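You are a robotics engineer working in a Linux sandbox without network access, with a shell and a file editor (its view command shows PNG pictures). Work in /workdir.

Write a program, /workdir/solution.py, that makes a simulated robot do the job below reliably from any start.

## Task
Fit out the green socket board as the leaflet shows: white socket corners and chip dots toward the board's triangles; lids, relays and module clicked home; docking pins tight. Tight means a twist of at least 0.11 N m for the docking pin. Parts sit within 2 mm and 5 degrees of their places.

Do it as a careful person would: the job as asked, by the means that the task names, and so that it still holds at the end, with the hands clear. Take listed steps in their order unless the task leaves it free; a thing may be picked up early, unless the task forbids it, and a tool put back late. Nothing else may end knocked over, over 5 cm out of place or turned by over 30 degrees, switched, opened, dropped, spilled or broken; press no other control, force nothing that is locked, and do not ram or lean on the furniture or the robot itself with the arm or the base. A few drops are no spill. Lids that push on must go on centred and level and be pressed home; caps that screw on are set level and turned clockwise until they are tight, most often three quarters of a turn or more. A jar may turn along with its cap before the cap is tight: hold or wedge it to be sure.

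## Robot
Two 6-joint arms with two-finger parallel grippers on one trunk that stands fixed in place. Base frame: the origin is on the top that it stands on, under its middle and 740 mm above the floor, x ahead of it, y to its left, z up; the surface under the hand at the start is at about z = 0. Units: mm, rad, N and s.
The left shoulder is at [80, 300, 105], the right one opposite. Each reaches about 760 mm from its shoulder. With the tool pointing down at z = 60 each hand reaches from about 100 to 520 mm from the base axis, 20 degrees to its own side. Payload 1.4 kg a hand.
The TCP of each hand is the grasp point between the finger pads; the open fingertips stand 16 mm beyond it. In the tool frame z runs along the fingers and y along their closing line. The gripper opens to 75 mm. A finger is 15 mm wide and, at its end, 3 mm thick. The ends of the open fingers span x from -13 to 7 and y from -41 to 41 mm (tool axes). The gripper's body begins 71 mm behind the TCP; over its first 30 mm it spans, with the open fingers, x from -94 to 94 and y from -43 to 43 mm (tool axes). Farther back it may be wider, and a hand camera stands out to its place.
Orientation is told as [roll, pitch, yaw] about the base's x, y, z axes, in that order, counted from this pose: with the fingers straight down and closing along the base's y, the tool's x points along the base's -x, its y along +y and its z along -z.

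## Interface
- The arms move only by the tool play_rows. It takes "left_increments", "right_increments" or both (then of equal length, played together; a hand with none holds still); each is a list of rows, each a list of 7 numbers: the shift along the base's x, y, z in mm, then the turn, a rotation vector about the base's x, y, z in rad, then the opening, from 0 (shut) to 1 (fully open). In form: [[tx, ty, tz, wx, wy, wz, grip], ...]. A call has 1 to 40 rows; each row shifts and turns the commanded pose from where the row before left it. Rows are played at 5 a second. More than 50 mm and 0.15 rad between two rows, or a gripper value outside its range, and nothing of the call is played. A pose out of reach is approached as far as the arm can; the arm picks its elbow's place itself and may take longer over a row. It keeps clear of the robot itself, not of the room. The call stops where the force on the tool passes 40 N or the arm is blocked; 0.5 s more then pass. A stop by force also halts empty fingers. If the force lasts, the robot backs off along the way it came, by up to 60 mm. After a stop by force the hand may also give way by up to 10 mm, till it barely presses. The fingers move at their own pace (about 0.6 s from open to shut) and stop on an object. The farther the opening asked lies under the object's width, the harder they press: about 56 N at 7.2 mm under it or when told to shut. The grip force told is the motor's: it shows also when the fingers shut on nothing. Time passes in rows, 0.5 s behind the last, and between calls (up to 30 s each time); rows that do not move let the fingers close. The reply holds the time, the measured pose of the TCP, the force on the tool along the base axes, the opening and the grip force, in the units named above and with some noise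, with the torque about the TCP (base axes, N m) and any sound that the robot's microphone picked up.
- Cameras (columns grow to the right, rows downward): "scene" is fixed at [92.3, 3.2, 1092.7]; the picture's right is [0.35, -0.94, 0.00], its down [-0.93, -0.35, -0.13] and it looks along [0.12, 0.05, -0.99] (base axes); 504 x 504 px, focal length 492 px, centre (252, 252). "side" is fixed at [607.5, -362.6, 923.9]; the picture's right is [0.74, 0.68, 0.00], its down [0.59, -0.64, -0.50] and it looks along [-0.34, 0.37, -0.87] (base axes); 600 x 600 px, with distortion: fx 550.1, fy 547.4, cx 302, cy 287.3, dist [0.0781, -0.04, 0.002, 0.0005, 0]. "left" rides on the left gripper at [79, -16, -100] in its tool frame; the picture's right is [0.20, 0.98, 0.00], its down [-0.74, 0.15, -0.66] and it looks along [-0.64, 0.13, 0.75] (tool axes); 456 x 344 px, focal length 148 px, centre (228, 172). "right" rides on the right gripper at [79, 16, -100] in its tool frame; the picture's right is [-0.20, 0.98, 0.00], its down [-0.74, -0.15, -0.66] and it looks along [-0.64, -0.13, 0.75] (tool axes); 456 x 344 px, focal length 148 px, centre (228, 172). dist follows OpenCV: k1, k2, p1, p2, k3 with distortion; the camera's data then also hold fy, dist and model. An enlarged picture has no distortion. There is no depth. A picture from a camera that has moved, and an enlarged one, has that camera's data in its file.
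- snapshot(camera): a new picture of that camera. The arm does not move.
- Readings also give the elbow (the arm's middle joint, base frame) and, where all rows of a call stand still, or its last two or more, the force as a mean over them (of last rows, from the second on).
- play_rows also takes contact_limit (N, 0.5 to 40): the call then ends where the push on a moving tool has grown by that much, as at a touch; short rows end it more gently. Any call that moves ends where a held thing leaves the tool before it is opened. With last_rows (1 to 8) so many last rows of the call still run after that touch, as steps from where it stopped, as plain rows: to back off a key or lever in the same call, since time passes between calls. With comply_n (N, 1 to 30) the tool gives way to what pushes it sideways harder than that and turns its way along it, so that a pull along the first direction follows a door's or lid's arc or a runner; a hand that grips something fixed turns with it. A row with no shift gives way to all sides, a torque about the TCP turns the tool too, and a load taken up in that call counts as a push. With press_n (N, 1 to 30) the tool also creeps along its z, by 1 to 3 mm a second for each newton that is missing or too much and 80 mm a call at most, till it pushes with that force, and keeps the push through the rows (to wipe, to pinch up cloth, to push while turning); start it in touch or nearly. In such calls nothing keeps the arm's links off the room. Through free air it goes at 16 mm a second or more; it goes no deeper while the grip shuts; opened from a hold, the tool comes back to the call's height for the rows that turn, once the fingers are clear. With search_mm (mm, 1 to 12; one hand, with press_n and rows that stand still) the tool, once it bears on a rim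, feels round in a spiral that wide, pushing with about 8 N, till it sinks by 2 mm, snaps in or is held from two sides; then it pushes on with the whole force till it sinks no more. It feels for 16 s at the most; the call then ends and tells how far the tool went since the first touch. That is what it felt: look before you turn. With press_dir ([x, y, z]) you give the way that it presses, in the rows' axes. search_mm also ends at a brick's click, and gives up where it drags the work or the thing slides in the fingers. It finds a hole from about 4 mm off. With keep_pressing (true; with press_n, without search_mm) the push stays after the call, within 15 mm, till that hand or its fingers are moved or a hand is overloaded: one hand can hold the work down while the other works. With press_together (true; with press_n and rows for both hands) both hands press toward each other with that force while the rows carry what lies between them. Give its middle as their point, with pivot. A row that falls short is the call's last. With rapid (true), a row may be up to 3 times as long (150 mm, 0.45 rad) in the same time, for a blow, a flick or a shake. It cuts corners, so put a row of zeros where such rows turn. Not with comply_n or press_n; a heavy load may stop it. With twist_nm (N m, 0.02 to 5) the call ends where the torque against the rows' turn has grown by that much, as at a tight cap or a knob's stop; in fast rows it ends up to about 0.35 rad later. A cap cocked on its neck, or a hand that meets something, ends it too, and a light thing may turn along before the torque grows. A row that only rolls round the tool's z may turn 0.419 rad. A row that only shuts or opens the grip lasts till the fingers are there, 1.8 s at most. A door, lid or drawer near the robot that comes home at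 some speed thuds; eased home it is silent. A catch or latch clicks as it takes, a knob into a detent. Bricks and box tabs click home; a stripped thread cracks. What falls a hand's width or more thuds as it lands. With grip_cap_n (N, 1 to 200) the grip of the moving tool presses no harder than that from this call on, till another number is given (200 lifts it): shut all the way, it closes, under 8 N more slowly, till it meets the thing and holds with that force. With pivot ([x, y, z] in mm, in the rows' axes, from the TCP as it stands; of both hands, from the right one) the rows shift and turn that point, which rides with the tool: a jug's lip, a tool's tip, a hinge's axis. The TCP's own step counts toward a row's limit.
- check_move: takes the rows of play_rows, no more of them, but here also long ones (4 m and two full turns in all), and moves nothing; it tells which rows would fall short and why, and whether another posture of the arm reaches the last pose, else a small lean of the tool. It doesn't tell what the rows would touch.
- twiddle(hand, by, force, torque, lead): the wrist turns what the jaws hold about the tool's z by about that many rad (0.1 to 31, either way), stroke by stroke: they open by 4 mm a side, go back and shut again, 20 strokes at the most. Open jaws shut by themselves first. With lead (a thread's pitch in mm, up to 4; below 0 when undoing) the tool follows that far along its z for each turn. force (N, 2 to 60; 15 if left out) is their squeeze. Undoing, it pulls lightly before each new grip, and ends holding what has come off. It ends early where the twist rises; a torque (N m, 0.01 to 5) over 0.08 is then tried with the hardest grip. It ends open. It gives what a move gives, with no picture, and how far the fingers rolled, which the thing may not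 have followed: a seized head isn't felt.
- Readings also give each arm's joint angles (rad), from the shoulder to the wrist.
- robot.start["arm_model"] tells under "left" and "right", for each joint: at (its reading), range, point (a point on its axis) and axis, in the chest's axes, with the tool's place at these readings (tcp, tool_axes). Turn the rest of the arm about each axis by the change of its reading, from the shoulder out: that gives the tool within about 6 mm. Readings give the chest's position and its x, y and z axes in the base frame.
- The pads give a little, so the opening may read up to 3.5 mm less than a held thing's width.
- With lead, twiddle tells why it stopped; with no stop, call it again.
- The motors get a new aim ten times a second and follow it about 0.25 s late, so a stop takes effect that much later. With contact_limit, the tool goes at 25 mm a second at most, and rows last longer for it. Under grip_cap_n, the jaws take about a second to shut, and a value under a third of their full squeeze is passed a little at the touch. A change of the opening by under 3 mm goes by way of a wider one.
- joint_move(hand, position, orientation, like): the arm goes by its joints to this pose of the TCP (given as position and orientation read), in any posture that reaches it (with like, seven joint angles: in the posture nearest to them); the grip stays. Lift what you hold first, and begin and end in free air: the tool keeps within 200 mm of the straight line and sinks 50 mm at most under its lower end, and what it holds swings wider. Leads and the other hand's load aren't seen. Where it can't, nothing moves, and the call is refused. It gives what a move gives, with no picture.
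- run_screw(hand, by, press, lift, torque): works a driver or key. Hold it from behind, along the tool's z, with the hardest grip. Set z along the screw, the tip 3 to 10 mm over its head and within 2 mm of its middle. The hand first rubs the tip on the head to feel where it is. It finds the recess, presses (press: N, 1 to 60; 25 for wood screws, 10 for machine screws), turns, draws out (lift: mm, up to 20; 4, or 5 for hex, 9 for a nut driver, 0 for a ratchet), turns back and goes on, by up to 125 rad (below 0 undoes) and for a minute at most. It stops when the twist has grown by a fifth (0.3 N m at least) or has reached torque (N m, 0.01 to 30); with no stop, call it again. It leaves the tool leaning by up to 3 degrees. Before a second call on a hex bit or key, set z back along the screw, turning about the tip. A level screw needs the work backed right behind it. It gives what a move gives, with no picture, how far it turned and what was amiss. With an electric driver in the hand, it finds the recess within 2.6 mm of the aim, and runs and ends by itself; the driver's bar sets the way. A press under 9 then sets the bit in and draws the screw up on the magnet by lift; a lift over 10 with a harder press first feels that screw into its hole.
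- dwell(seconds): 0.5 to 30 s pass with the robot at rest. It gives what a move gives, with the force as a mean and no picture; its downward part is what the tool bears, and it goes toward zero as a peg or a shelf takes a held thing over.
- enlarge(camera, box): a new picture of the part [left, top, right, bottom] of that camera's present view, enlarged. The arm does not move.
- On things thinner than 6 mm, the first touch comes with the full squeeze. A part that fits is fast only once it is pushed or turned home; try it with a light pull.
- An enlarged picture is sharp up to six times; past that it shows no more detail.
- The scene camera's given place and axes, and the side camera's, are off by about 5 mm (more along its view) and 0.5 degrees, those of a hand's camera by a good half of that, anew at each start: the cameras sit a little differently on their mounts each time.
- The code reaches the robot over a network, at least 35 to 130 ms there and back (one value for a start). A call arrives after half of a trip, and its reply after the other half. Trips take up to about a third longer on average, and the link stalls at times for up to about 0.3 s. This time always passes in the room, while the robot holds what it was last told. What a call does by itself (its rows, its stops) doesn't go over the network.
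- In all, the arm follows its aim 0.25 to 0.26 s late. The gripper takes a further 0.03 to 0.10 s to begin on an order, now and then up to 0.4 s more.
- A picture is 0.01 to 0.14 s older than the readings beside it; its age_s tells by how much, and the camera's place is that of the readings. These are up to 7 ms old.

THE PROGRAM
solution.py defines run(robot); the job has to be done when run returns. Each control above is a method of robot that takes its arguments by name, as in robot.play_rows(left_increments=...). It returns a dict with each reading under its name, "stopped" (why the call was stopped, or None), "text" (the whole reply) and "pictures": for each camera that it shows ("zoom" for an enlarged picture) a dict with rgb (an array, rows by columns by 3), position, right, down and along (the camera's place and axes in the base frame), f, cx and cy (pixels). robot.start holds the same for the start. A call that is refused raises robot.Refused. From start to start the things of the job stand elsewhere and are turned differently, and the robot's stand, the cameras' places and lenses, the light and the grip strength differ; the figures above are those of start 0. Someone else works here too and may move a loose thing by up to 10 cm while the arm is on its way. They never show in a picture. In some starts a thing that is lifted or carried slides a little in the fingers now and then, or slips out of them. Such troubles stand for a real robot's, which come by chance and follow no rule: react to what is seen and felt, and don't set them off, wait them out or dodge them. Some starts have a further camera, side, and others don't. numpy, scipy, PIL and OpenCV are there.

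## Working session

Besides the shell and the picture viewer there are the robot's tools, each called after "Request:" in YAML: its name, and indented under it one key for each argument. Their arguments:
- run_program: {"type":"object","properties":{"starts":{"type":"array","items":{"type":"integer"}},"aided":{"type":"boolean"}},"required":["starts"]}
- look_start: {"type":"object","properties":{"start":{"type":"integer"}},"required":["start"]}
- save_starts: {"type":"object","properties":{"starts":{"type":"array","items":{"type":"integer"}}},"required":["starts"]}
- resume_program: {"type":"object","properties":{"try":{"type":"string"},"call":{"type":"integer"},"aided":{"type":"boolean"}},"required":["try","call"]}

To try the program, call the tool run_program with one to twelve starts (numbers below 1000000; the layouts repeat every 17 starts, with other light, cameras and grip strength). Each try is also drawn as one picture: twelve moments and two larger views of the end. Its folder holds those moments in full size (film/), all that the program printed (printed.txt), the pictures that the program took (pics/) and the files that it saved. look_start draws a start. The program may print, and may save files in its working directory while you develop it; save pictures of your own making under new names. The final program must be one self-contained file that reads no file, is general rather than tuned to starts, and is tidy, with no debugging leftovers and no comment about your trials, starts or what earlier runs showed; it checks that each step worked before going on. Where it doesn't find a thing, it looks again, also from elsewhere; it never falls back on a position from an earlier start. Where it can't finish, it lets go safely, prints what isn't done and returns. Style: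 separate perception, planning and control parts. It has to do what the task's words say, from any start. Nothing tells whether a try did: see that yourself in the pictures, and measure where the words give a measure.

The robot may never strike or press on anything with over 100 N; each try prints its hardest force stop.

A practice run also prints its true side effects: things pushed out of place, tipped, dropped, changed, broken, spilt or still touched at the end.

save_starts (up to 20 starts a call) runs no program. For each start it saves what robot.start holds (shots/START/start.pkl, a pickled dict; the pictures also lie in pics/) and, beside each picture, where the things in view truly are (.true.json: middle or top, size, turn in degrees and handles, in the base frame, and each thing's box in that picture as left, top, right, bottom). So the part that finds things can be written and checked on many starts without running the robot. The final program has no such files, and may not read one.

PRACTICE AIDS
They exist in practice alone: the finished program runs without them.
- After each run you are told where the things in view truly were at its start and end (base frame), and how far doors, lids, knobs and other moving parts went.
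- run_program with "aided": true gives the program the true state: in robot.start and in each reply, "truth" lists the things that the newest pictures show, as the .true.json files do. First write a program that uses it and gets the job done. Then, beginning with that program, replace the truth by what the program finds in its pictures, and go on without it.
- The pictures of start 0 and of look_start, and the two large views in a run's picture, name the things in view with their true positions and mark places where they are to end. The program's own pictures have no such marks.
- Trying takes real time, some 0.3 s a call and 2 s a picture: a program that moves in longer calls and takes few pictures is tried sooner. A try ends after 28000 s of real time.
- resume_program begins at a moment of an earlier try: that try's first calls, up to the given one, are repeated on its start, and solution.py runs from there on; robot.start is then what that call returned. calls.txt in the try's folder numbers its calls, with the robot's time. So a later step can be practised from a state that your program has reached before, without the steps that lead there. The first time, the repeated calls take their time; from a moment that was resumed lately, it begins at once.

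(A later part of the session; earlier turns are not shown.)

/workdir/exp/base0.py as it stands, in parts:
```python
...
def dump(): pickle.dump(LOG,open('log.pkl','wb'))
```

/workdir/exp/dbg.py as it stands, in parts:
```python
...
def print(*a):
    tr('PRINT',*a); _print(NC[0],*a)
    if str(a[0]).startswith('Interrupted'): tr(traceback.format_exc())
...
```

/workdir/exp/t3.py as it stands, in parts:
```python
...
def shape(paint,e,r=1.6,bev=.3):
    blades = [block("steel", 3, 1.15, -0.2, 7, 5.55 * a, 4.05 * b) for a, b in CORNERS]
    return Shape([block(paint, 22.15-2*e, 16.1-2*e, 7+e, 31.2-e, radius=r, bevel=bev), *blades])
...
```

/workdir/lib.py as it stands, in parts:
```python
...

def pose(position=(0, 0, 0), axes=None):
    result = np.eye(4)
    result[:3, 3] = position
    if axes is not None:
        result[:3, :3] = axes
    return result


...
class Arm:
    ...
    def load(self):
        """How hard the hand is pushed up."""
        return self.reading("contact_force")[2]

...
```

View /workdir/runs/044_start209/film.png

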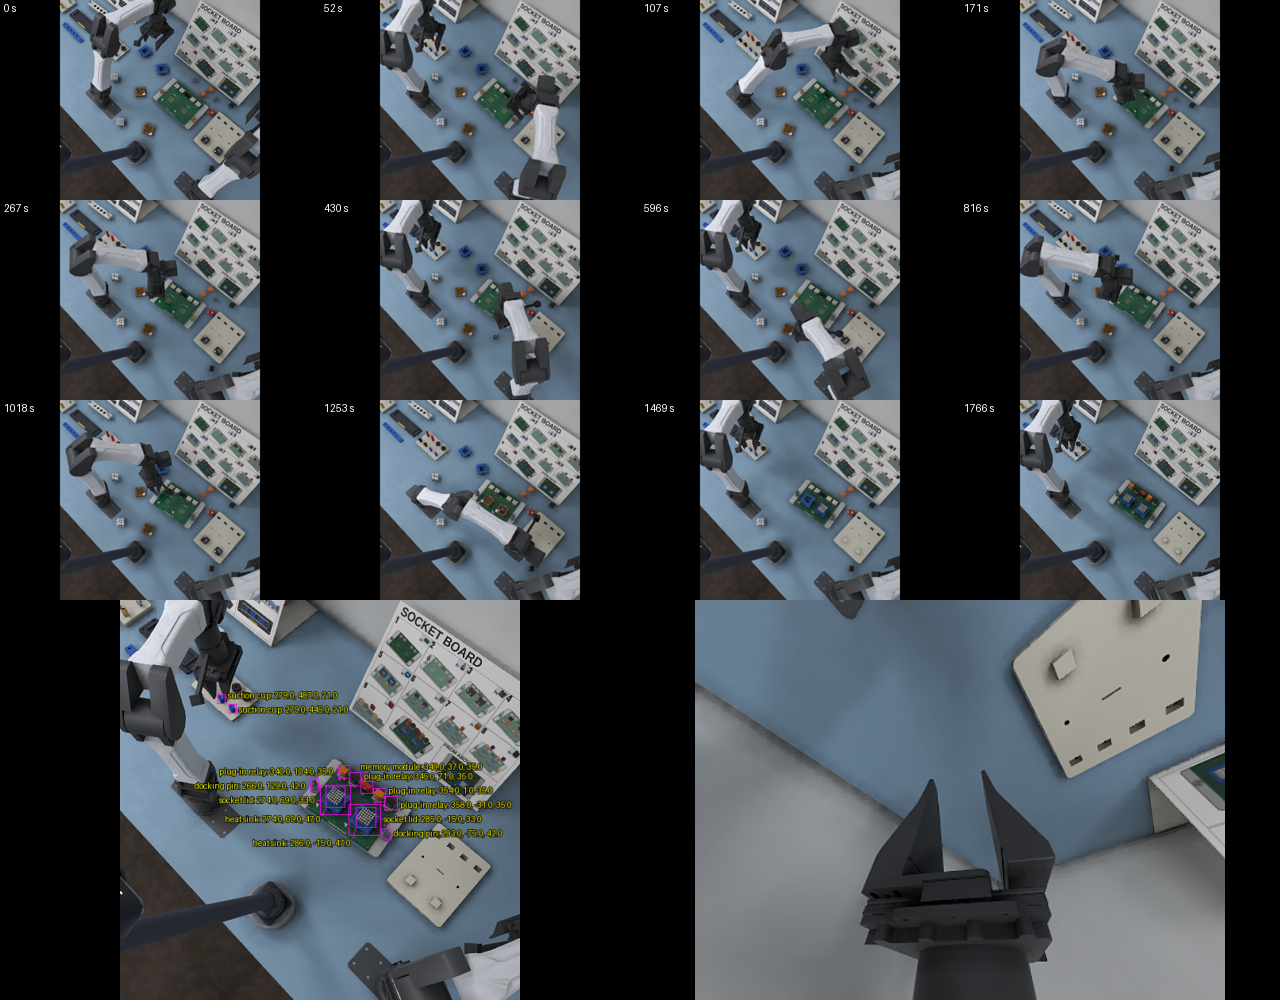

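```bash
cd /workdir && cat > exp/verify44.py <<'EOF'
import numpy as np
# kind, x, y, z, turn  (from the run's true end lists); relays in list order orange, black, orange, black
E={
200:"so 343 112 26 -90;ch 343 113 31 -90;hs 343 28 47 -90;so 343 28 26 -90;ch 343 28 31 -90;hs 343 112 47 0;li 343 112 33 90;pi 343 173 42 0;li 343 28 33 90;pi 343 -33 42 0;ro 413 138 35 90;rb 413 105 35 90;ro 413 35 35 90;rb 413 2 35 -90;mo 413 70 34 90",
201:"so 292 -122 26 -90;ch 292 -122 31 -90;hs 294 -37 47 180;so 293 -38 26 -90;ch 294 -38 31 -90;hs 292 -122 47 -90;li 292 -122 33 90;pi 292 -183 42 0;li 293 -38 33 90;pi 293 23 42 0;ro 363 -12 35 90;rb 363 -45 35 -90;ro 363 -116 35 90;rb 362 -148 35 90;mo 363 -80 34 -90",
202:"so 343 112 26 -90;ch 343 112 31 -90;hs 343 29 47 -180;so 343 29 26 -90;ch 343 29 31 -91;hs 343 112 47 0;li 343 29 33 90;pi 343 173 42 0;li 343 112 33 -90;pi 343 -33 42 0;ro 413 35 35 90;rb 413 106 35 -90;ro 413 138 35 90;rb 413 2 35 -90;mo 413 70 34 -90",
203:"so 343 28 26 -90;ch 343 112 31 -91;hs 342 112 47 179;so 343 112 26 -90;ch 343 28 31 -90;hs 343 28 47 0;li 343 28 33 0;pi 343 -33 42 0;li 343 112 33 89;pi 343 173 42 0;ro 413 138 35 90;rb 413 105 35 90;ro 413 35 35 90;rb 413 2 35 90;mo 413 70 34 90",
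204:"so 343 28 26 -90;ch 343 112 31 -90;hs 343 112 47 0;so 343 112 26 -90;ch 343 28 31 -90;hs 343 28 47 180;li 343 28 33 180;pi 343 173 42 0;li 343 112 33 180;pi 343 -33 42 0;ro 413 35 35 -90;rb 413 2 35 90;ro 413 138 35 -90;rb 413 105 35 -90;mo 413 70 34 -89",
205:"hs 343 112 47 -90;so 343 112 26 -90;ch 343 113 31 -90;hs 344 28 47 90;li 343 112 33 -90;pi 343 -33 42 0;li 343 28 33 0;pi 343 173 42 0;ro 413 139 35 -90;rb 413 2 35 90;ro 413 35 35 90;rb 413 106 35 90;mo 413 71 34 -90",
206:"so 293 62 26 -90;ch 292 -22 31 -90;hs 293 -22 47 0;so 292 -22 26 -90;hs 292 62 47 0;li 292 -22 33 90;pi 292 -83 42 0;li 293 62 33 -90;pi 293 123 42 0;ro 362 88 35 90;rb 362 -48 35 90;ro 362 -15 35 90;rb 363 55 35 90;mo 363 20 34 90",
207:"so 343 -72 26 -90;ch 343 -72 31 -90;hs 343 -72 47 90;so 343 12 26 -90;ch 343 13 31 -90;hs 343 12 47 -90;li 343 -72 33 90;pi 343 73 42 0;li 343 12 33 0;pi 343 -133 42 0;ro 413 38 35 -90;rb 413 5 35 -90;ro 413 -65 35 90;rb 413 -98 35 -90;mo 413 -30 34 -90",
208:"so 343 12 26 -90;ch 343 -72 31 -90;hs 343 11 47 0;so 342 -72 26 -90;ch 343 12 31 -90;hs 342 -72 47 -91;li 343 12 33 90;pi 343 73 42 0;li 342 -72 33 90;pi 342 -133 42 0;ro 412 -66 35 90;rb 413 4 35 90;ro 413 38 35 -90;rb 412 -99 35 90;mo 413 -31 34 -90",
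209:"so 285 -15 26 -83;ch 274 69 31 -83;hs 274 69 47 8;ch 285 -14 31 -83;hs 286 -15 47 98;li 274 69 33 -172;pi 266 129 42 0;li 285 -15 33 8;pi 293 -75 42 0;ro 354 1 35 98;rb 345 71 35 -82;ro 340 104 35 -82;rb 358 -31 35 98;mo 349 37 35 97"}
S={'so':([(-22,42),(-22,-42)],26,360),'ch':([(-22,42),(-22,-42)],31,360),'li':([(-22,42),(-22,-42)],33,90),'hs':([(-22,42),(-22,-42)],47,90),
   'pi':([(-22,103),(-22,-103)],42,0),'ro':([(48,68),(48,-35)],35,180),'rb':([(48,35),(48,-68)],35,180),'mo':([(48,0)],34,180)}
for k,t in E.items():
    P=[(w[0],*map(float,w[1:])) for w in map(str.split,t.split(';'))]
    a,b=sorted([np.array(p[1:3]) for p in P if p[0]=='pi'],key=lambda v:v[1])
    yaw=np.arctan2(*(b-a)[::-1])-np.pi/2; R=np.array([[np.cos(yaw),-np.sin(yaw)],[np.sin(yaw),np.cos(yaw)]])
    c=(a+b)/2+R@[22,0]; d=z=r=0
    for n,x,y,h,turn in P:
        seats,zz,sym=S[n]; q=R.T@([x,y]-c)
        d=max(d,min(np.linalg.norm(q-s) for s in seats)); z=max(z,abs(h-zz))
        if sym: r=max(r,abs((turn+90-np.degrees(yaw)+sym/2)%sym-sym/2))
    print(k,'listed',len(P),'board',c.round(),round(np.degrees(yaw),1),'worst xy %.1f z %.0f turn %.1f'%(d,z,r))
EOF
python3 exp/verify44.py; awk '$2>60 && $2<300' runs/044_start209/calls.txt | awk '{printf "%s:%s:%s ",$1,$2,substr($4,1,4)}' | cut -c1-5000; echo; ls runs/044_start209/pics | head -30 | tr '\n' ' '; cat src/78_screwing.py; cat src/50_closeups.py
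```

```text
200 listed 15 board [365.  70.] 0.0 worst xy 1.0 z 0 turn 0.0
201 listed 15 board [314. -80.] -0.3 worst xy 1.6 z 0 turn 0.3
202 listed 15 board [365.  70.] 0.0 worst xy 1.0 z 0 turn 1.0
203 listed 15 board [365.  70.] 0.0 worst xy 1.0 z 0 turn 1.0
204 listed 15 board [365.  70.] 0.0 worst xy 0.0 z 0 turn 1.0
205 listed 13 board [365.  70.] 0.0 worst xy 1.0 z 0 turn 0.0
206 listed 14 board [314.  20.] -0.3 worst xy 0.9 z 0 turn 0.3
207 listed 15 board [365. -30.] 0.0 worst xy 1.0 z 0 turn 0.0
208 listed 15 board [364. -30.] -0.3 worst xy 1.0 z 0 turn 0.7
209 listed 14 board [301.  30.] 7.5 worst xy 1.1 z 1 turn 0.5
66:62.1:play 67:62.2:enla 68:62.2:enla 69:62.3:enla 70:62.4:enla 71:62.5:enla 72:62.6:enla 73:62.6:enla 74:62.7:enla 75:62.8:enla 76:65.6:play 77:65.6:enla 78:65.7:enla 79:65.8:enla 80:65.9:enla 81:66.0:enla 82:66.0:enla 83:66.1:enla 84:66.2:enla 85:66.3:enla 86:69.0:play 87:89.9:chec 88:93.5:play 89:94.3:play 90:94.3:enla 91:95.5:play 92:96.2:play 93:96.3:chec 94:99.9:play 95:100.0:enla 96:100.1:enla 97:100.2:enla 98:100.2:enla 99:100.3:enla 100:100.4:enla 101:100.5:enla 102:100.5:enla 103:100.6:enla 104:103.7:play 105:103.8:chec 106:107.1:play 107:107.9:play 108:108.0:enla 109:110.4:play 110:111.5:play 111:112.5:play 112:113.5:play 113:115.1:play 114:115.2:enla 115:115.3:chec 116:121.5:play 117:123.3:play 118:124.1:play 119:124.2:enla 120:125.5:play 121:125.6:enla 122:126.6:play 123:126.6:enla 124:127.7:play 125:127.8:enla 126:129.5:play 127:129.6:enla 128:130.8:play 129:130.9:enla 130:131.2:enla 131:132.1:play 132:132.2:enla 133:133.2:play 134:133.3:enla 135:134.2:play 136:134.3:enla 137:135.2:play 138:135.2:enla 139:136.1:play 140:137.9:play 141:138.0:enla 142:139.2:play 143:139.3:enla 144:139.6:enla 145:140.8:play 146:140.9:enla 147:142.1:play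 148:142.2:enla 149:143.3:play 150:143.3:enla 151:144.3:play 152:144.4:enla 153:145.5:play 154:147.3:play 155:147.4:enla 156:148.6:play 157:148.7:enla 158:149.0:enla 159:150.0:play 160:150.0:enla 161:151.1:play 162:151.2:enla 163:152.2:play 164:152.3:enla 165:153.3:play 166:153.4:enla 167:154.4:play 168:156.2:play 169:156.3:enla 170:157.6:play 171:157.6:enla 172:158.0:enla 173:159.1:play 174:159.2:enla 175:160.4:play 176:160.5:enla 177:161.7:play 178:161.8:enla 179:162.9:play 180:162.9:enla 181:164.0:play 182:165.8:play 183:165.9:enla 184:167.1:play 185:167.2:enla 186:167.6:enla 187:168.7:play 188:168.8:enla 189:169.8:play 190:169.9:enla 191:170.9:play 192:171.1:enla 193:172.1:play 194:172.2:enla 195:173.2:play 196:175.0:play 197:175.1:enla 198:176.5:play 199:177.5:play 200:178.3:play 201:179.3:play 202:180.5:play 203:181.9:play 204:183.3:play 205:184.1:play 206:184.2:chec 207:188.8:play 208:188.8:enla 209:188.9:enla 210:189.0:enla 211:189.1:enla 212:189.2:enla 213:189.2:enla 214:189.3:enla 215:189.4:enla 216:189.5:enla 217:193.4:play 218:193.5:chec 219:198.4:play 220:199.2:play 221:199.3:enla 222:199.9:chec 223:204.8:play 224:205.9:play 225:206.0:chec 226:211.0:play 227:211.8:play 228:211.9:enla 229:214.1:play 230:214.9:play 231:216.2:play 232:217.2:play 233:217.3:enla 234:218.4:play 235:218.5:enla 236:218.8:enla 237:220.0:play 238:220.0:enla 239:221.2:play 240:221.3:enla 241:222.3:play 242:222.3:enla 243:223.3:play 244:223.4:enla 245:224.4:play 246:226.2:play 247:226.3:enla 248:227.5:play 249:227.6:enla 250:227.8:enla 251:228.8:play 252:228.8:enla 253:229.8:play 254:229.9:enla 255:231.9:play 256:232.0:enla 257:233.2:play 258:233.2:enla 259:233.6:enla 260:234.6:play 261:234.6:enla 262:235.6:play 263:235.7:enla 264:237.7:play 265:237.8:enla 266:239.0:play 267:239.0:enla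 268:239.3:enla 269:240.3:play 270:240.3:enla 271:241.6:play 272:241.7:enla 273:243.1:play 274:243.2:enla 275:244.2:play 276:244.2:enla 277:245.2:play 278:246.8:play 279:246.9:enla 280:248.0:play 281:248.1:enla 282:248.3:enla 283:249.5:play 284:249.6:enla 285:250.7:play 286:250.8:enla 287:252.0:play 288:252.1:enla 289:253.0:play 290:253.1:enla 291:254.2:play 292:256.0:play 293:256.1:enla 294:257.3:play 295:257.4:enla 296:258.6:play 297:258.6:enla 298:258.9:enla 299:259.9:play 300:259.9:enla 301:261.0:play 302:261.0:enla 303:263.2:play 304:263.3:enla 305:264.5:play 306:264.6:enla 307:265.8:play 308:265.8:enla 309:266.1:enla 310:267.1:play 311:267.2:enla 312:268.2:play 313:268.3:enla 314:269.3:play 315:269.4:enla 316:271.4:play 317:271.4:enla 318:272.7:play 319:272.7:enla 320:273.9:play 321:274.0:enla 322:275.8:play 323:276.6:play 324:276.8:chec 325:279.0:play 326:279.1:enla 327:280.7:play 328:282.2:play 329:283.0:play 330:284.4:play 331:285.4:play 332:287.0:play 333:287.1:chec 334:291.9:play 335:292.0:enla 336:292.1:enla 337:292.1:enla 338:292.2:enla 339:292.3:enla 340:292.4:enla 341:292.5:enla 342:292.6:enla 343:292.6:enla 344:296.0:play 345:296.1:chec 

000_left.json 000_left.png 000_right.json 000_right.png 000_scene.json 000_scene.png 000_side.json 000_side.png 002_zoom.json 002_zoom.png 003_zoom.json 003_zoom.png 004_zoom.json 004_zoom.png 005_zoom.json 005_zoom.png 006_zoom.json 006_zoom.png 007_zoom.json 007_zoom.png 008_zoom.json 008_zoom.png 009_zoom.json 009_zoom.png 010_zoom.json 010_zoom.png 011_zoom.json 011_zoom.png 016_zoom.json 016_zoom.png 

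class Screwing:
    """Turns a docking pin that stands in its bush down its thread until it is tight."""

    GRIP, TWIST = 35.0, 0.22    # N and N m: the fingers slip at well over this twist, and well under what strips the thread
    OPENING, STEP, PITCH = 32.0, 0.13, 1.0
    STROKES = 30
    RETREAT = EZ * 62           # from the grip to over the pin's tip

    def __init__(self, hands, seat):
        self.hands, self.bench, self.close_ups = hands, hands.bench, CloseUps(hands.bench)
        self.seat, self.place = seat, self.bench.board @ seat.place
        self.clutter = Clutter(self.bench.bodies([seat.part]))

    def _arc(self, arm, tool, axis, direction, margin=0.1):
        """The poses through which the tool can turn about the pin, with the joints this far from their limits."""
        mover, poses = Mover(arm.model, self.clutter, self.OPENING), []
        for angle in np.arange(1, 48) * self.STEP * direction:
            turned = pose(axis) @ turn(EZ, angle) @ pose(-axis) @ tool
            if not mover.fits(turned, -1.0) or arm.model.actual.margin(turned) < margin:
                break
            poses.append(turned)
        return poses

    @staticmethod
    def _drawable(arm, arc, retreat):
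        """An arc, as far as the hand can draw back from its poses by this offset."""
        return list(itertools.takewhile(lambda tool: arm.model.actual.margin(shifted(tool, retreat)) > Mover.JOINT_MARGIN, arc))

    @staticmethod
    def _grip_pose(goal, height, yaw):
        """The upright tool round the collar of a pin that stands this high over its seat."""
        return pose(goal[:3, 3] + EZ * (height + PIN.floor + 0.5 + TIP), rotation(EZ * yaw) @ TOOL_DOWN)

    def _approach(self):
        """Bring the arm that has the longest strokes to just over the pin; returns that arm."""
        grips = [self._grip_pose(self.place, 0, yaw) for yaw in np.arange(12) * 30 * DEG]
        options = [(self._drawable(arm, self._arc(arm, grip, self.place[:3, 3], -1, 0.14), self.RETREAT), arm)
                   for arm in self.hands.arms.values() for grip in grips]
        arc, arm = max(options, key=lambda option: len(option[0]) + 6 * (gap(option[1].pose, self.place)[0] < 120))
        if len(arc) < 3:
            raise Setback(f"no hand can turn the {self.seat.name}")
        self.hands.park(self.hands.other(arm))
        arm.opening = self.OPENING
        self.hands.travel(arm, shifted(arc[len(arc) // 2], self.RETREAT))
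        arm.stand()
        return arm

    def stroke(self, arm, tool, axis, retreat=(0, 0, 0)):
        """Turn clockwise as far as the hand can go; tells the angle, and whether the twist stopped it."""
        arc = self._drawable(arm, self._arc(arm, tool, axis, -1), retreat)
        sinking = np.linspace(0.6, 0.6 + len(arc) * self.STEP * self.PITCH / (2 * math.pi), len(arc))
        before = arm.pose
        free = not arc or arm.visit([shifted(turned, -EZ * z) for turned, z in zip(arc, sinking)], may_stop=True, twist_nm=self.TWIST)
        return -yaw_of(arm.pose @ inverse(before)) % (2 * math.pi), not free

    def _sight(self, arm, height):
        """The seat's true pose, and how high over it the pin stands."""
        view, camera = arm.look(self.place[:3, 3] + EZ * 25, 50)
        fix = self.close_ups.board(arm, view, camera, [(PIN.screen, shifted(self.place, EZ * height), 2.0)], 4)
        goal = fix @ self.place
        fit = search_shape(PIN.shape, shifted(goal, EZ * height), spread([0.4, 0.4, 2], [3 * DEG, 3 * DEG, 0.1 * DEG]),
                           view, camera, 5, [arm.fingers(), (BOARD_SHAPE, fix @ self.bench.board, -0.3)])
        if fit.support < 0.4 or fit.pose[2, 2] < math.cos(8 * DEG):
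            self.seat.reopen()
            raise Setback(f"the {self.seat.name} does not stand in its bush")
        return goal, float(np.clip(fit.pose[2, 3] - goal[2, 3], 0, PIN.plug))

    def _tighten(self, arm):
        height, stops = PIN_ENTRY, 0
        for _ in range(self.STROKES):
            goal, height = self._sight(arm, height)
            if stops >= 2 and height < 1.2:
                return
            tool = self._grip_pose(goal, height, yaw_of(pose(axes=arm.pose[:3, :3] @ TOOL_DOWN)))
            arc = [tool] + self._arc(arm, tool, goal[:3, 3], 1)
            arm.line(tool, 5)
            arm.visit(arc)
            arm.settle(arc[-1])
            arm.set_opening(0, grip_cap_n=self.GRIP)
            if abs(arm.width - 19) > 2.5:
                raise Setback(f"the {arm.side} hand did not get hold of the {self.seat.name}")
            angle, stopped = self.stroke(arm, arc[-1], goal[:3, 3])
            stops = stops + 1 if stopped and (not stops or angle < 1.6) else int(stopped)
            arm.set_opening(self.OPENING, may_stop=True)
        raise Setback(f"the {self.seat.name} is not yet tight")

    def run(self):
        arm = self._approach()
        try:
            self._tighten(arm)
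            self.seat.finished = True
        finally:
            arm.set_opening(self.OPENING, may_stop=True, grip_cap_n=200)
            arm.nudge(EZ * max(0, 100 - arm.pose[2, 3]), 10)


# ======================================================================
# Perception: close-ups from a hand's camera
# ======================================================================

def fit_resting(kind, place, view, camera, screens, reach):
    """A part that rests within `reach` mm of a pose. Its height is known better than its size in the picture tells."""
    doubt = spread([reach / 2, reach / 2, 0.2], [0.4 * DEG, 0.4 * DEG, 5 * DEG])
    return search_shape(kind.shape, place, doubt, view, camera, reach, screens, np.array([-5, 0, 5]) * DEG, 3)


def has_paint(kind, place, view, camera):
    """Whether a picture shows the part's colour where the part should be."""
    middle = kind.core.corners.mean(0)
    points = transform(inverse(camera) @ place, middle + 0.65 * (surface_points(kind.core, 4) - middle))
    colours = cv2.remap(view.rgb, view.project(points)[None].astype(np.float32), None, cv2.INTER_LINEAR)
    paints = sort_tints(tint_of(np.log(colours + np.float32(4))))
    matches = paints[kind.paint]
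    if kind is CHIP:
        matches |= paints["green"]
    elif kind.paint == "black":
        matches &= colours.max(2) < 0.75 * np.median(view.rgb.max(2))
    return matches.mean() > 0.3


def recognise(kind, middle, view, camera, screens, bench):
    """A part that rests in any way near this point, or None."""
    pixel = np.linalg.norm(middle - camera[:3, 3]) / view.focal[0]
    table = TableMap(view.reduced(min(1.0, pixel / 0.55)), camera, screens)
    finder = PartFinder(table, bench)
    seen = finder.explain(kind, table.cells(at_height(circle(2 * kind.radius + 12, *middle[:2]), middle[2])), finder.free())
    return seen and fit_resting(kind, seen.fit.pose, view, camera, screens + bench.screens(), 4)


def squared(kind, hold):
    """A part's pose in the tool's frame as shut fingers leave it: centred between them and flat against them."""
    closing = hold[1, :3]
    if kind is PIN:
        axis = unit(closing * [1, 1, 0])
    else:
        axis = np.array(nearest_axis(closing), float)
    axes = rotation(np.cross(hold[:3, :3] @ axis, EY)) @ hold[:3, :3]
    return pose(transform(hold, kind.middle) * [1, 0, 1] - axes @ kind.middle, axes)


def fit_held(kind, hold, tool, view, camera, screens, reach):
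    """A part between the fingers, within `reach` mm of this pose in the tool's frame.

    With no reach it is taken not to have slid: a small part, whose range and tilt show badly, keeps them.
    """
    guess, keeps = tool @ squared(kind, hold), not reach and (kind is CHIP or kind.range_error > 0)
    doubt = spread([2.0, 0.5, 2.0], [1 * DEG, (0.7 if keeps or kind is CHIP else 4) * DEG, 1 * DEG], tool[:3, :3])
    if reach:
        return search_shape(kind.shape, guess, doubt, view, camera, reach, screens)
    if keeps:
        sight = np.append(unit(transform(guess, kind.middle) - camera[:3, 3]), np.zeros(3))
        doubt = np.linalg.inv(np.linalg.inv(doubt) + np.outer(sight, sight) / 0.15 ** 2)
    return fit_shape(kind.shape, guess, doubt, [(view, camera)], screens, tool @ hold)


def track_held(kind, hold, tool, view, camera, screens, known):
    """A part between the fingers. A hold that is `known` stands, unless the picture clearly shows the part elsewhere."""
    fit = partial(fit_held, kind, hold, tool, view, camera, screens)
    found = fit(5)
    if found.support < 0.45:
        found = best_supported([found, fit(12)])
    if not known:
        return found
    kept = fit(0)
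    moves = transform(found.pose, kind.core.corners) - transform(kept.pose, kind.core.corners)
    across = np.linalg.norm(np.cross(moves, unit(kept.pose[:3, 3] - camera[:3, 3])), axis=1).mean()
    return found if found.support > kept.support + 0.04 and (across > 1.0 or kept.support < 0.4) else kept


def misfits(kind):
    """Poses, over its seat, of a part that has not gone in: on the rim, with one edge in, or stuck halfway."""
    tilt = kind.plug / np.ptp(kind.core.corners[:, 0])
    tilts = SIDES if kind is CHIP else [*SIDES, (0, 0)]
    return [pose(EZ * kind.plug)] + [pose(EZ * kind.plug / 2, rotation(np.array([x, y, 0]) * tilt)) for x, y in tilts]


def fit_seated(kind, place, view, camera, screens):
    """A part that was let go on a seat: flat in it, unless the picture speaks for a misfit."""
    sights = [(view, camera)]
    flat = fit_shape(kind.shape, place, spread([0.7, 0.7, 0.3], [0.5 * DEG, 0.5 * DEG, 2 * DEG]), sights, screens)
    doubt = spread([1.2, 1.2, 0.3], [0.7 * DEG, 0.7 * DEG, 2 * DEG])
    faulty = best_supported(fit_shape(kind.shape, place @ misfit, doubt, sights, screens) for misfit in misfits(kind))
    if flat.support > max(0.5, faulty.support - (0.15 if kind is CHIP else 0.07)):
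        return flat
    doubt = spread([4, 4, 0.3], [0.7 * DEG, 0.7 * DEG, 5 * DEG])
    astray = best_supported(search_shape(kind.shape, place @ misfit, doubt, view, camera, 7, screens, np.array([-6, 0, 6]) * DEG)
                            for misfit in misfits(kind))
    return astray if astray.support > max(flat.support, faulty.support) + 0.07 else best_supported([flat, faulty])


def fit_board(board, view, camera, screens, reach):
    """The board, within `reach` mm of a pose, in a picture that shows a piece of it."""
    doubt = spread([2.0, 2.0, 1.0], [0.3 * DEG, 0.3 * DEG, 1 * DEG])
    if not reach:
        return fit_shape(BOARD_SHAPE, board, doubt, [(view, camera)], screens)
    return search_shape(BOARD_SHAPE, board, doubt, view, camera, reach, screens)
```

```bash
cd /workdir && cat > exp/sheet.py <<'EOF'
import sys,cv2,numpy as np
d,out=sys.argv[1:3]; ims=[]
for n in sys.argv[3:]:
    im=cv2.imread(f'{d}/pics/{int(n):03d}_zoom.png'); im=cv2.resize(im,(400,400),interpolation=cv2.INTER_AREA)
    cv2.putText(im,n,(5,22),0,0.7,(0,255,255),2); ims.append(im)
while len(ims)%4: ims.append(ims[0]*0)
cv2.imwrite(out,np.vstack([np.hstack(ims[i:i+4]) for i in range(0,len(ims),4)]))
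EOF
./py exp/sheet.py runs/044_start209 /tmp/s209.png 108 114 119 125 127 130 138 141 152 155 182 197 2>&1 | tail -3; ./py exp/sheet.py runs/044_start209 /tmp/s209.png 108 114 119 125 127 130 138 141 152 155 183 197
```

```text
                                                         ~~~~~~~~~~^^^^^^^^^^^^^^^^^^^^^^^^^^^^^^^^^^^^^^^^^^^
cv2.error: OpenCV(4.12.0) /io/opencv/modules/imgproc/src/resize.cpp:4208: error: (-215:Assertion failed) !ssize.empty() in function 'resize'

[ WARN:0@0.024] global loadsave.cpp:275 findDecoder imread_('runs/044_start209/pics/119_zoom.png'): can't open/read file: check file path/integrity
Traceback (most recent call last):
  File "/workdir/exp/sheet.py", line 4, in <module>
    im=cv2.imread(f'{d}/pics/{int(n):03d}_zoom.png'); im=cv2.resize(im,(400,400),interpolation=cv2.INTER_AREA)
                                                         ~~~~~~~~~~^^^^^^^^^^^^^^^^^^^^^^^^^^^^^^^^^^^^^^^^^^^
cv2.error: OpenCV(4.12.0) /io/opencv/modules/imgproc/src/resize.cpp:4208: error: (-215:Assertion failed) !ssize.empty() in function 'resize'
```

View /tmp/s209.png

```text
The path /tmp/s209.png does not exist. Please provide a valid path.
```

```bash
cd /workdir && ls runs/044_start209/pics | grep png | sed 's/_zoom.png//' | sort -n | sed -n 60,200p | tr '\n' ' '; echo; sed -n 105,135p runs/044_start209/calls.txt | tr '\n' ';'
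```

```text
139 141 144 146 147 149 151 153 155 159 161 162 164 166 168 170 174 176 177 179 181 183 186 189 191 192 194 196 199 201 204 206 207 209 211 214 216 219 231 232 233 234 235 236 237 238 239 245 253 259 261 262 264 266 268 270 273 275 276 279 281 283 285 286 288 290 292 294 295 298 300 302 304 307 309 310 312 314 316 319 322 324 326 327 329 331 333 335 337 338 341 343 345 347 349 351 356 366 367 368 369 370 371 372 373 374 380 388 393 395 398 406 415 423 431 438 444 451 459 465 472 478 486 487 488 489 490 491 492 493 494 499 507 512 514 516 519 521 524 526 528 
105 103.8 s check_move;106 107.1 s play_rows;107 107.9 s play_rows;108 108.0 s enlarge;109 110.4 s play_rows;110 111.5 s play_rows;111 112.5 s play_rows;112 113.5 s play_rows;113 115.1 s play_rows;114 115.2 s enlarge;115 115.3 s check_move;116 121.5 s play_rows;117 123.3 s play_rows;118 124.1 s play_rows;119 124.2 s enlarge;120 125.5 s play_rows;121 125.6 s enlarge;122 126.6 s play_rows;123 126.6 s enlarge;124 127.7 s play_rows;125 127.8 s enlarge;126 129.5 s play_rows;127 129.6 s enlarge;128 130.8 s play_rows;129 130.9 s enlarge;130 131.2 s enlarge;131 132.1 s play_rows;132 132.2 s enlarge;133 133.2 s play_rows;134 133.3 s enlarge;135 134.2 s play_rows;
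```

```bash
cd /workdir && ls runs/044_start209/pics | grep png | sed 's/_zoom.png//' | sort -n | sed -n 48,60p | tr '\n' ' '; L=$(ls runs/044_start209/pics | grep zoom.png | sed 's/_zoom.png//' | sort -n | awk '$1>=112 && $1<=152' | tail -12 | sed 's/^0*//' | tr '\n' ' '); echo $L; ./py exp/sheet.py runs/044_start209 /tmp/s209.png $L
```

```text
108 109 110 111 112 113 114 116 122 129 135 137 139 116 122 129 135 137 139 141 144 146 147 149 151
```

View /tmp/s209.png

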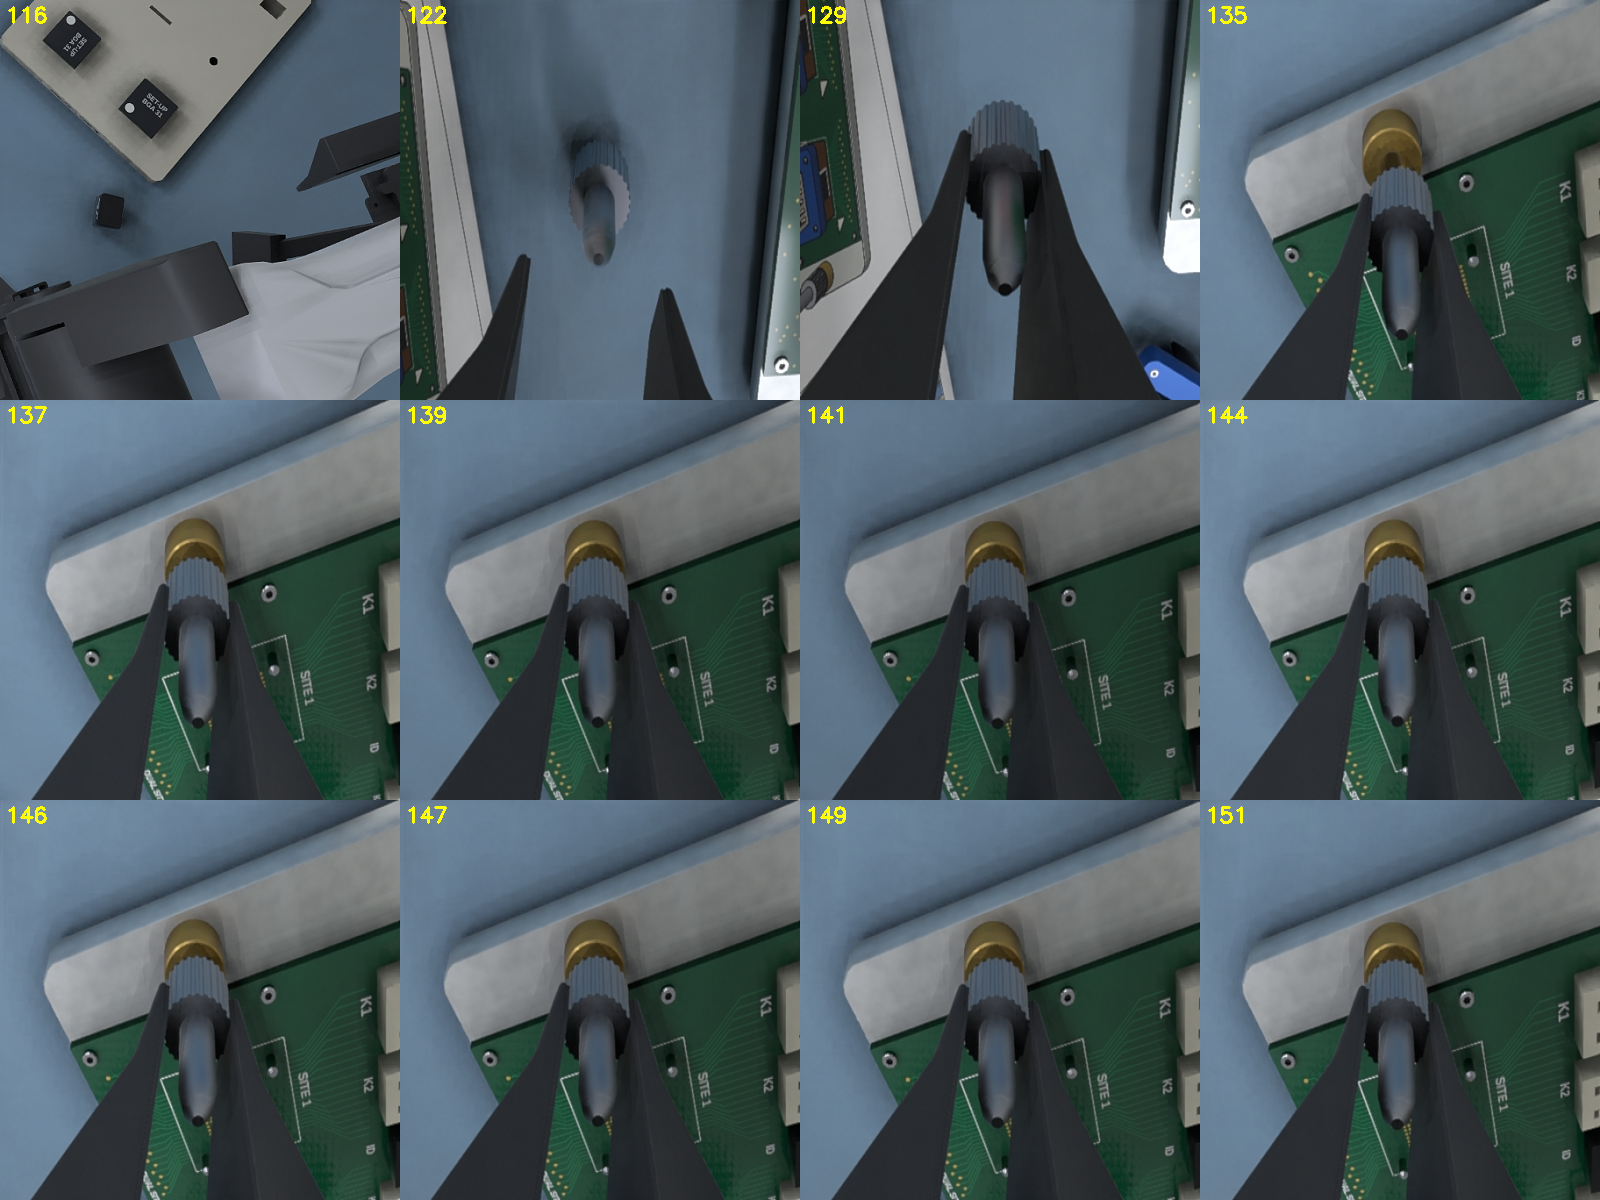

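```bash
cd /workdir && cat runs/044_start209/pics/005_zoom.json | tr -d '\n ' | cut -c1-500; echo; cat > exp/boardviews.py <<'EOF'
import sys,json,glob,cv2,numpy as np
def views(d,c,scene):
    out=[]
    for f in sorted(glob.glob(d+'/pics/*_zoom.json'),key=lambda s:int(s.split('/')[-1].split('_')[0])):
        j=json.load(open(f)); p=np.array(j['position'])
        if (p[2]>1000)!=scene: continue
        A=np.array([j['right'],j['down'],j['along']]); im=f.replace('.json','.png')
        out.append((int(f.split('/')[-1].split('_')[0]),j,p,A,im))
    return out
def rect(v,c,half,z,n):
    _,j,p,A,im=v; g=np.linspace(1,-1,n)
    X,Y=np.meshgrid(c[0]+half*g,c[1]+half*g,indexing='ij'); q=(np.dstack([X,Y,0*X+z])-p)@A.T
    u=(q[...,0]/q[...,2]*j['f']+j['cx']).astype('f4'); w=(q[...,1]/q[...,2]*j['f']+j['cy']).astype('f4')
    I=cv2.imread(im); ok=(u>=0)&(w>=0)&(u<I.shape[1]-1)&(w<I.shape[0]-1)
    return cv2.remap(I,u,w,cv2.INTER_LINEAR),ok
def series(d,c,half,n):
    V=views(d,c,True); groups=[]
    for v in V:
        if groups and v[0]-groups[-1][-1][0]<=2: groups[-1].append(v)
        else: groups.append([v])
    res=[]
    for g in groups:
        im=np.zeros((n,n,3),'u1')
        for v in g:
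            r,ok=rect(v,c,half,26,n); im[ok]=r[ok]
        if (im.sum(2)>0).mean()>0.9:
            cv2.putText(im,d[-3:]+':'+str(g[0][0]),(3,14),0,0.5,(0,255,255),1); res.append(im)
    return res
def sheet(ims,w,out):
    while len(ims)%w: ims.append(ims[0]*0)
    cv2.imwrite(out,np.vstack([np.hstack(ims[i:i+w]) for i in range(0,len(ims),w)]))
sheet(series('runs/044_start209',(310,25),140,260)[:12],6,'/tmp/b209.png')
rows=[]
for s,c in ((205,(345,70)),(206,(295,20)),(209,(282,27))):
    r=series(f'runs/044_start{s}',c,75,330); print(s,len(r)); rows.append(r)
import pickle; pickle.dump(rows,open('/tmp/rows.pkl','wb'))
sheet([cv2.resize(i,(130,130)) for r in rows for i in (r+[r[0]*0]*24)[:24]],12,'/tmp/all.png')
EOF
./py exp/boardviews.py
```

```text
{"position":[-25.3,-188.8,995.6],"right":[0.6958,-0.7182,0.0],"down":[-0.667,-0.6462,-0.3707],"along":[0.2663,0.2579,-0.9287],"f":1664.6,"cx":756.0,"cy":252.0,"age_s":0.058}
Traceback (most recent call last):
  File "/workdir/exp/boardviews.py", line 32, in <module>
    sheet(series('runs/044_start209',(310,25),140,260)[:12],6,'/tmp/b209.png')
    ~~~~~^^^^^^^^^^^^^^^^^^^^^^^^^^^^^^^^^^^^^^^^^^^^^^^^^^^^^^^^^^^^^^^^^^^^^
  File "/workdir/exp/boardviews.py", line 31, in sheet
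    cv2.imwrite(out,np.vstack([np.hstack(ims[i:i+w]) for i in range(0,len(ims),w)]))
                    ~~~~~~~~~^^^^^^^^^^^^^^^^^^^^^^^^^^^^^^^^^^^^^^^^^^^^^^^^^^^^^^
ValueError: need at least one array to concatenate
```

View /tmp/b209.png

```text
The path /tmp/b209.png does not exist. Please provide a valid path.
```

View /tmp/all.png

```text
The path /tmp/all.png does not exist. Please provide a valid path.
```

```bash
cd /workdir && sed -i 's/p\[2\]>1000/p[2]>700/' exp/boardviews.py && ./py exp/boardviews.py
```

```text
205 20
206 20
209 32
```

View /tmp/b209.png

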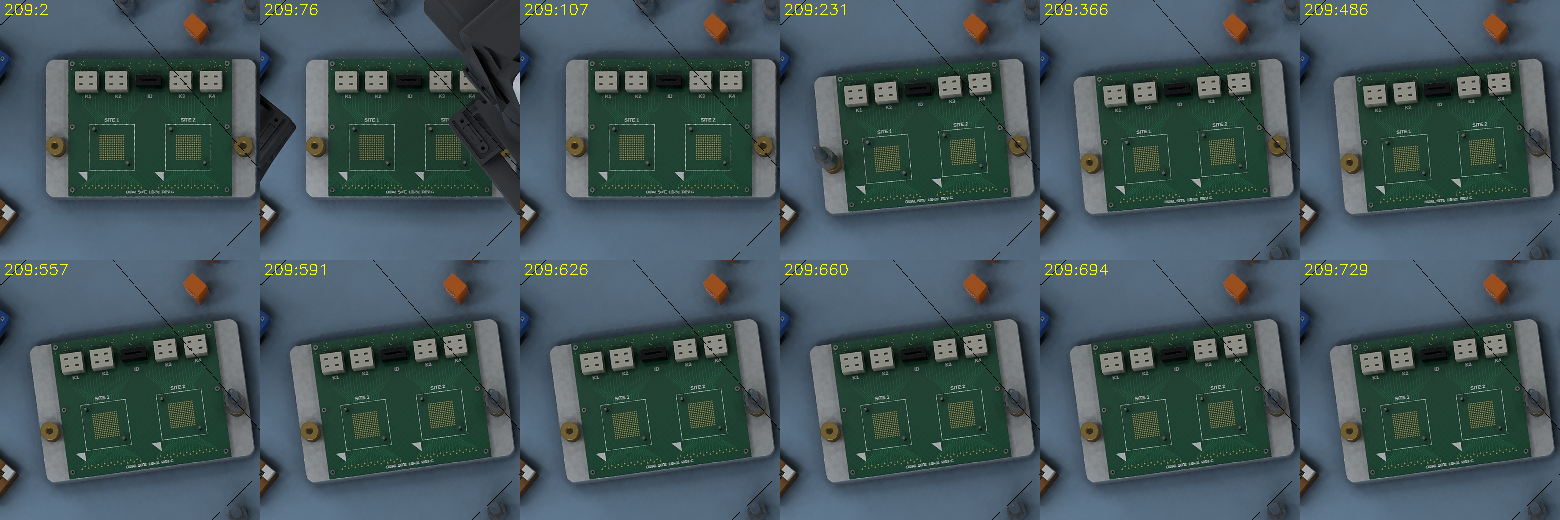

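View /tmp/all.png

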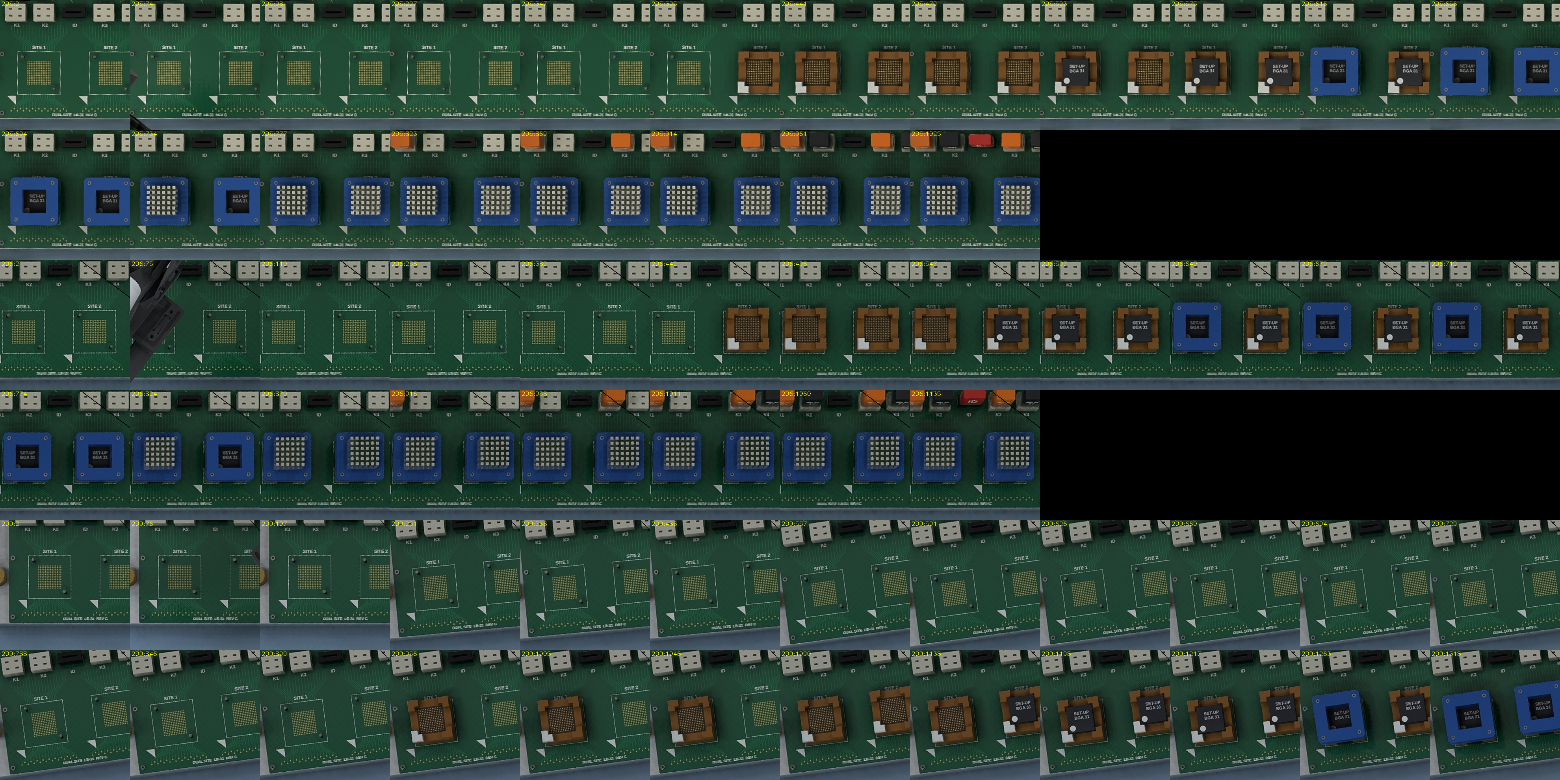

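```bash
cd /workdir && for s in 200 204 209; do cmp solution.py runs/044_start$s/solution.py && echo same $s; done; grep -c -E "cfg|truth" solution.py; cat runs/044_start20*/printed.txt | sort | uniq -c
```

```text
same 200
same 204
same 209
0
      1 Setback: the black relay slipped out of the right hand.
      4 Setback: the board is not where it was.
      1 Setback: the docking pin is not where it was.
      1 Setback: the left arm finds no free way.
      1 Setback: the left docking pin does not go in.
      1 Setback: the lid is not where it was.
      1 Setback: the socket is not where it was.
      1 Setback: the socket on site 1 does not sit in its place.
     10 The board is fitted out.
```

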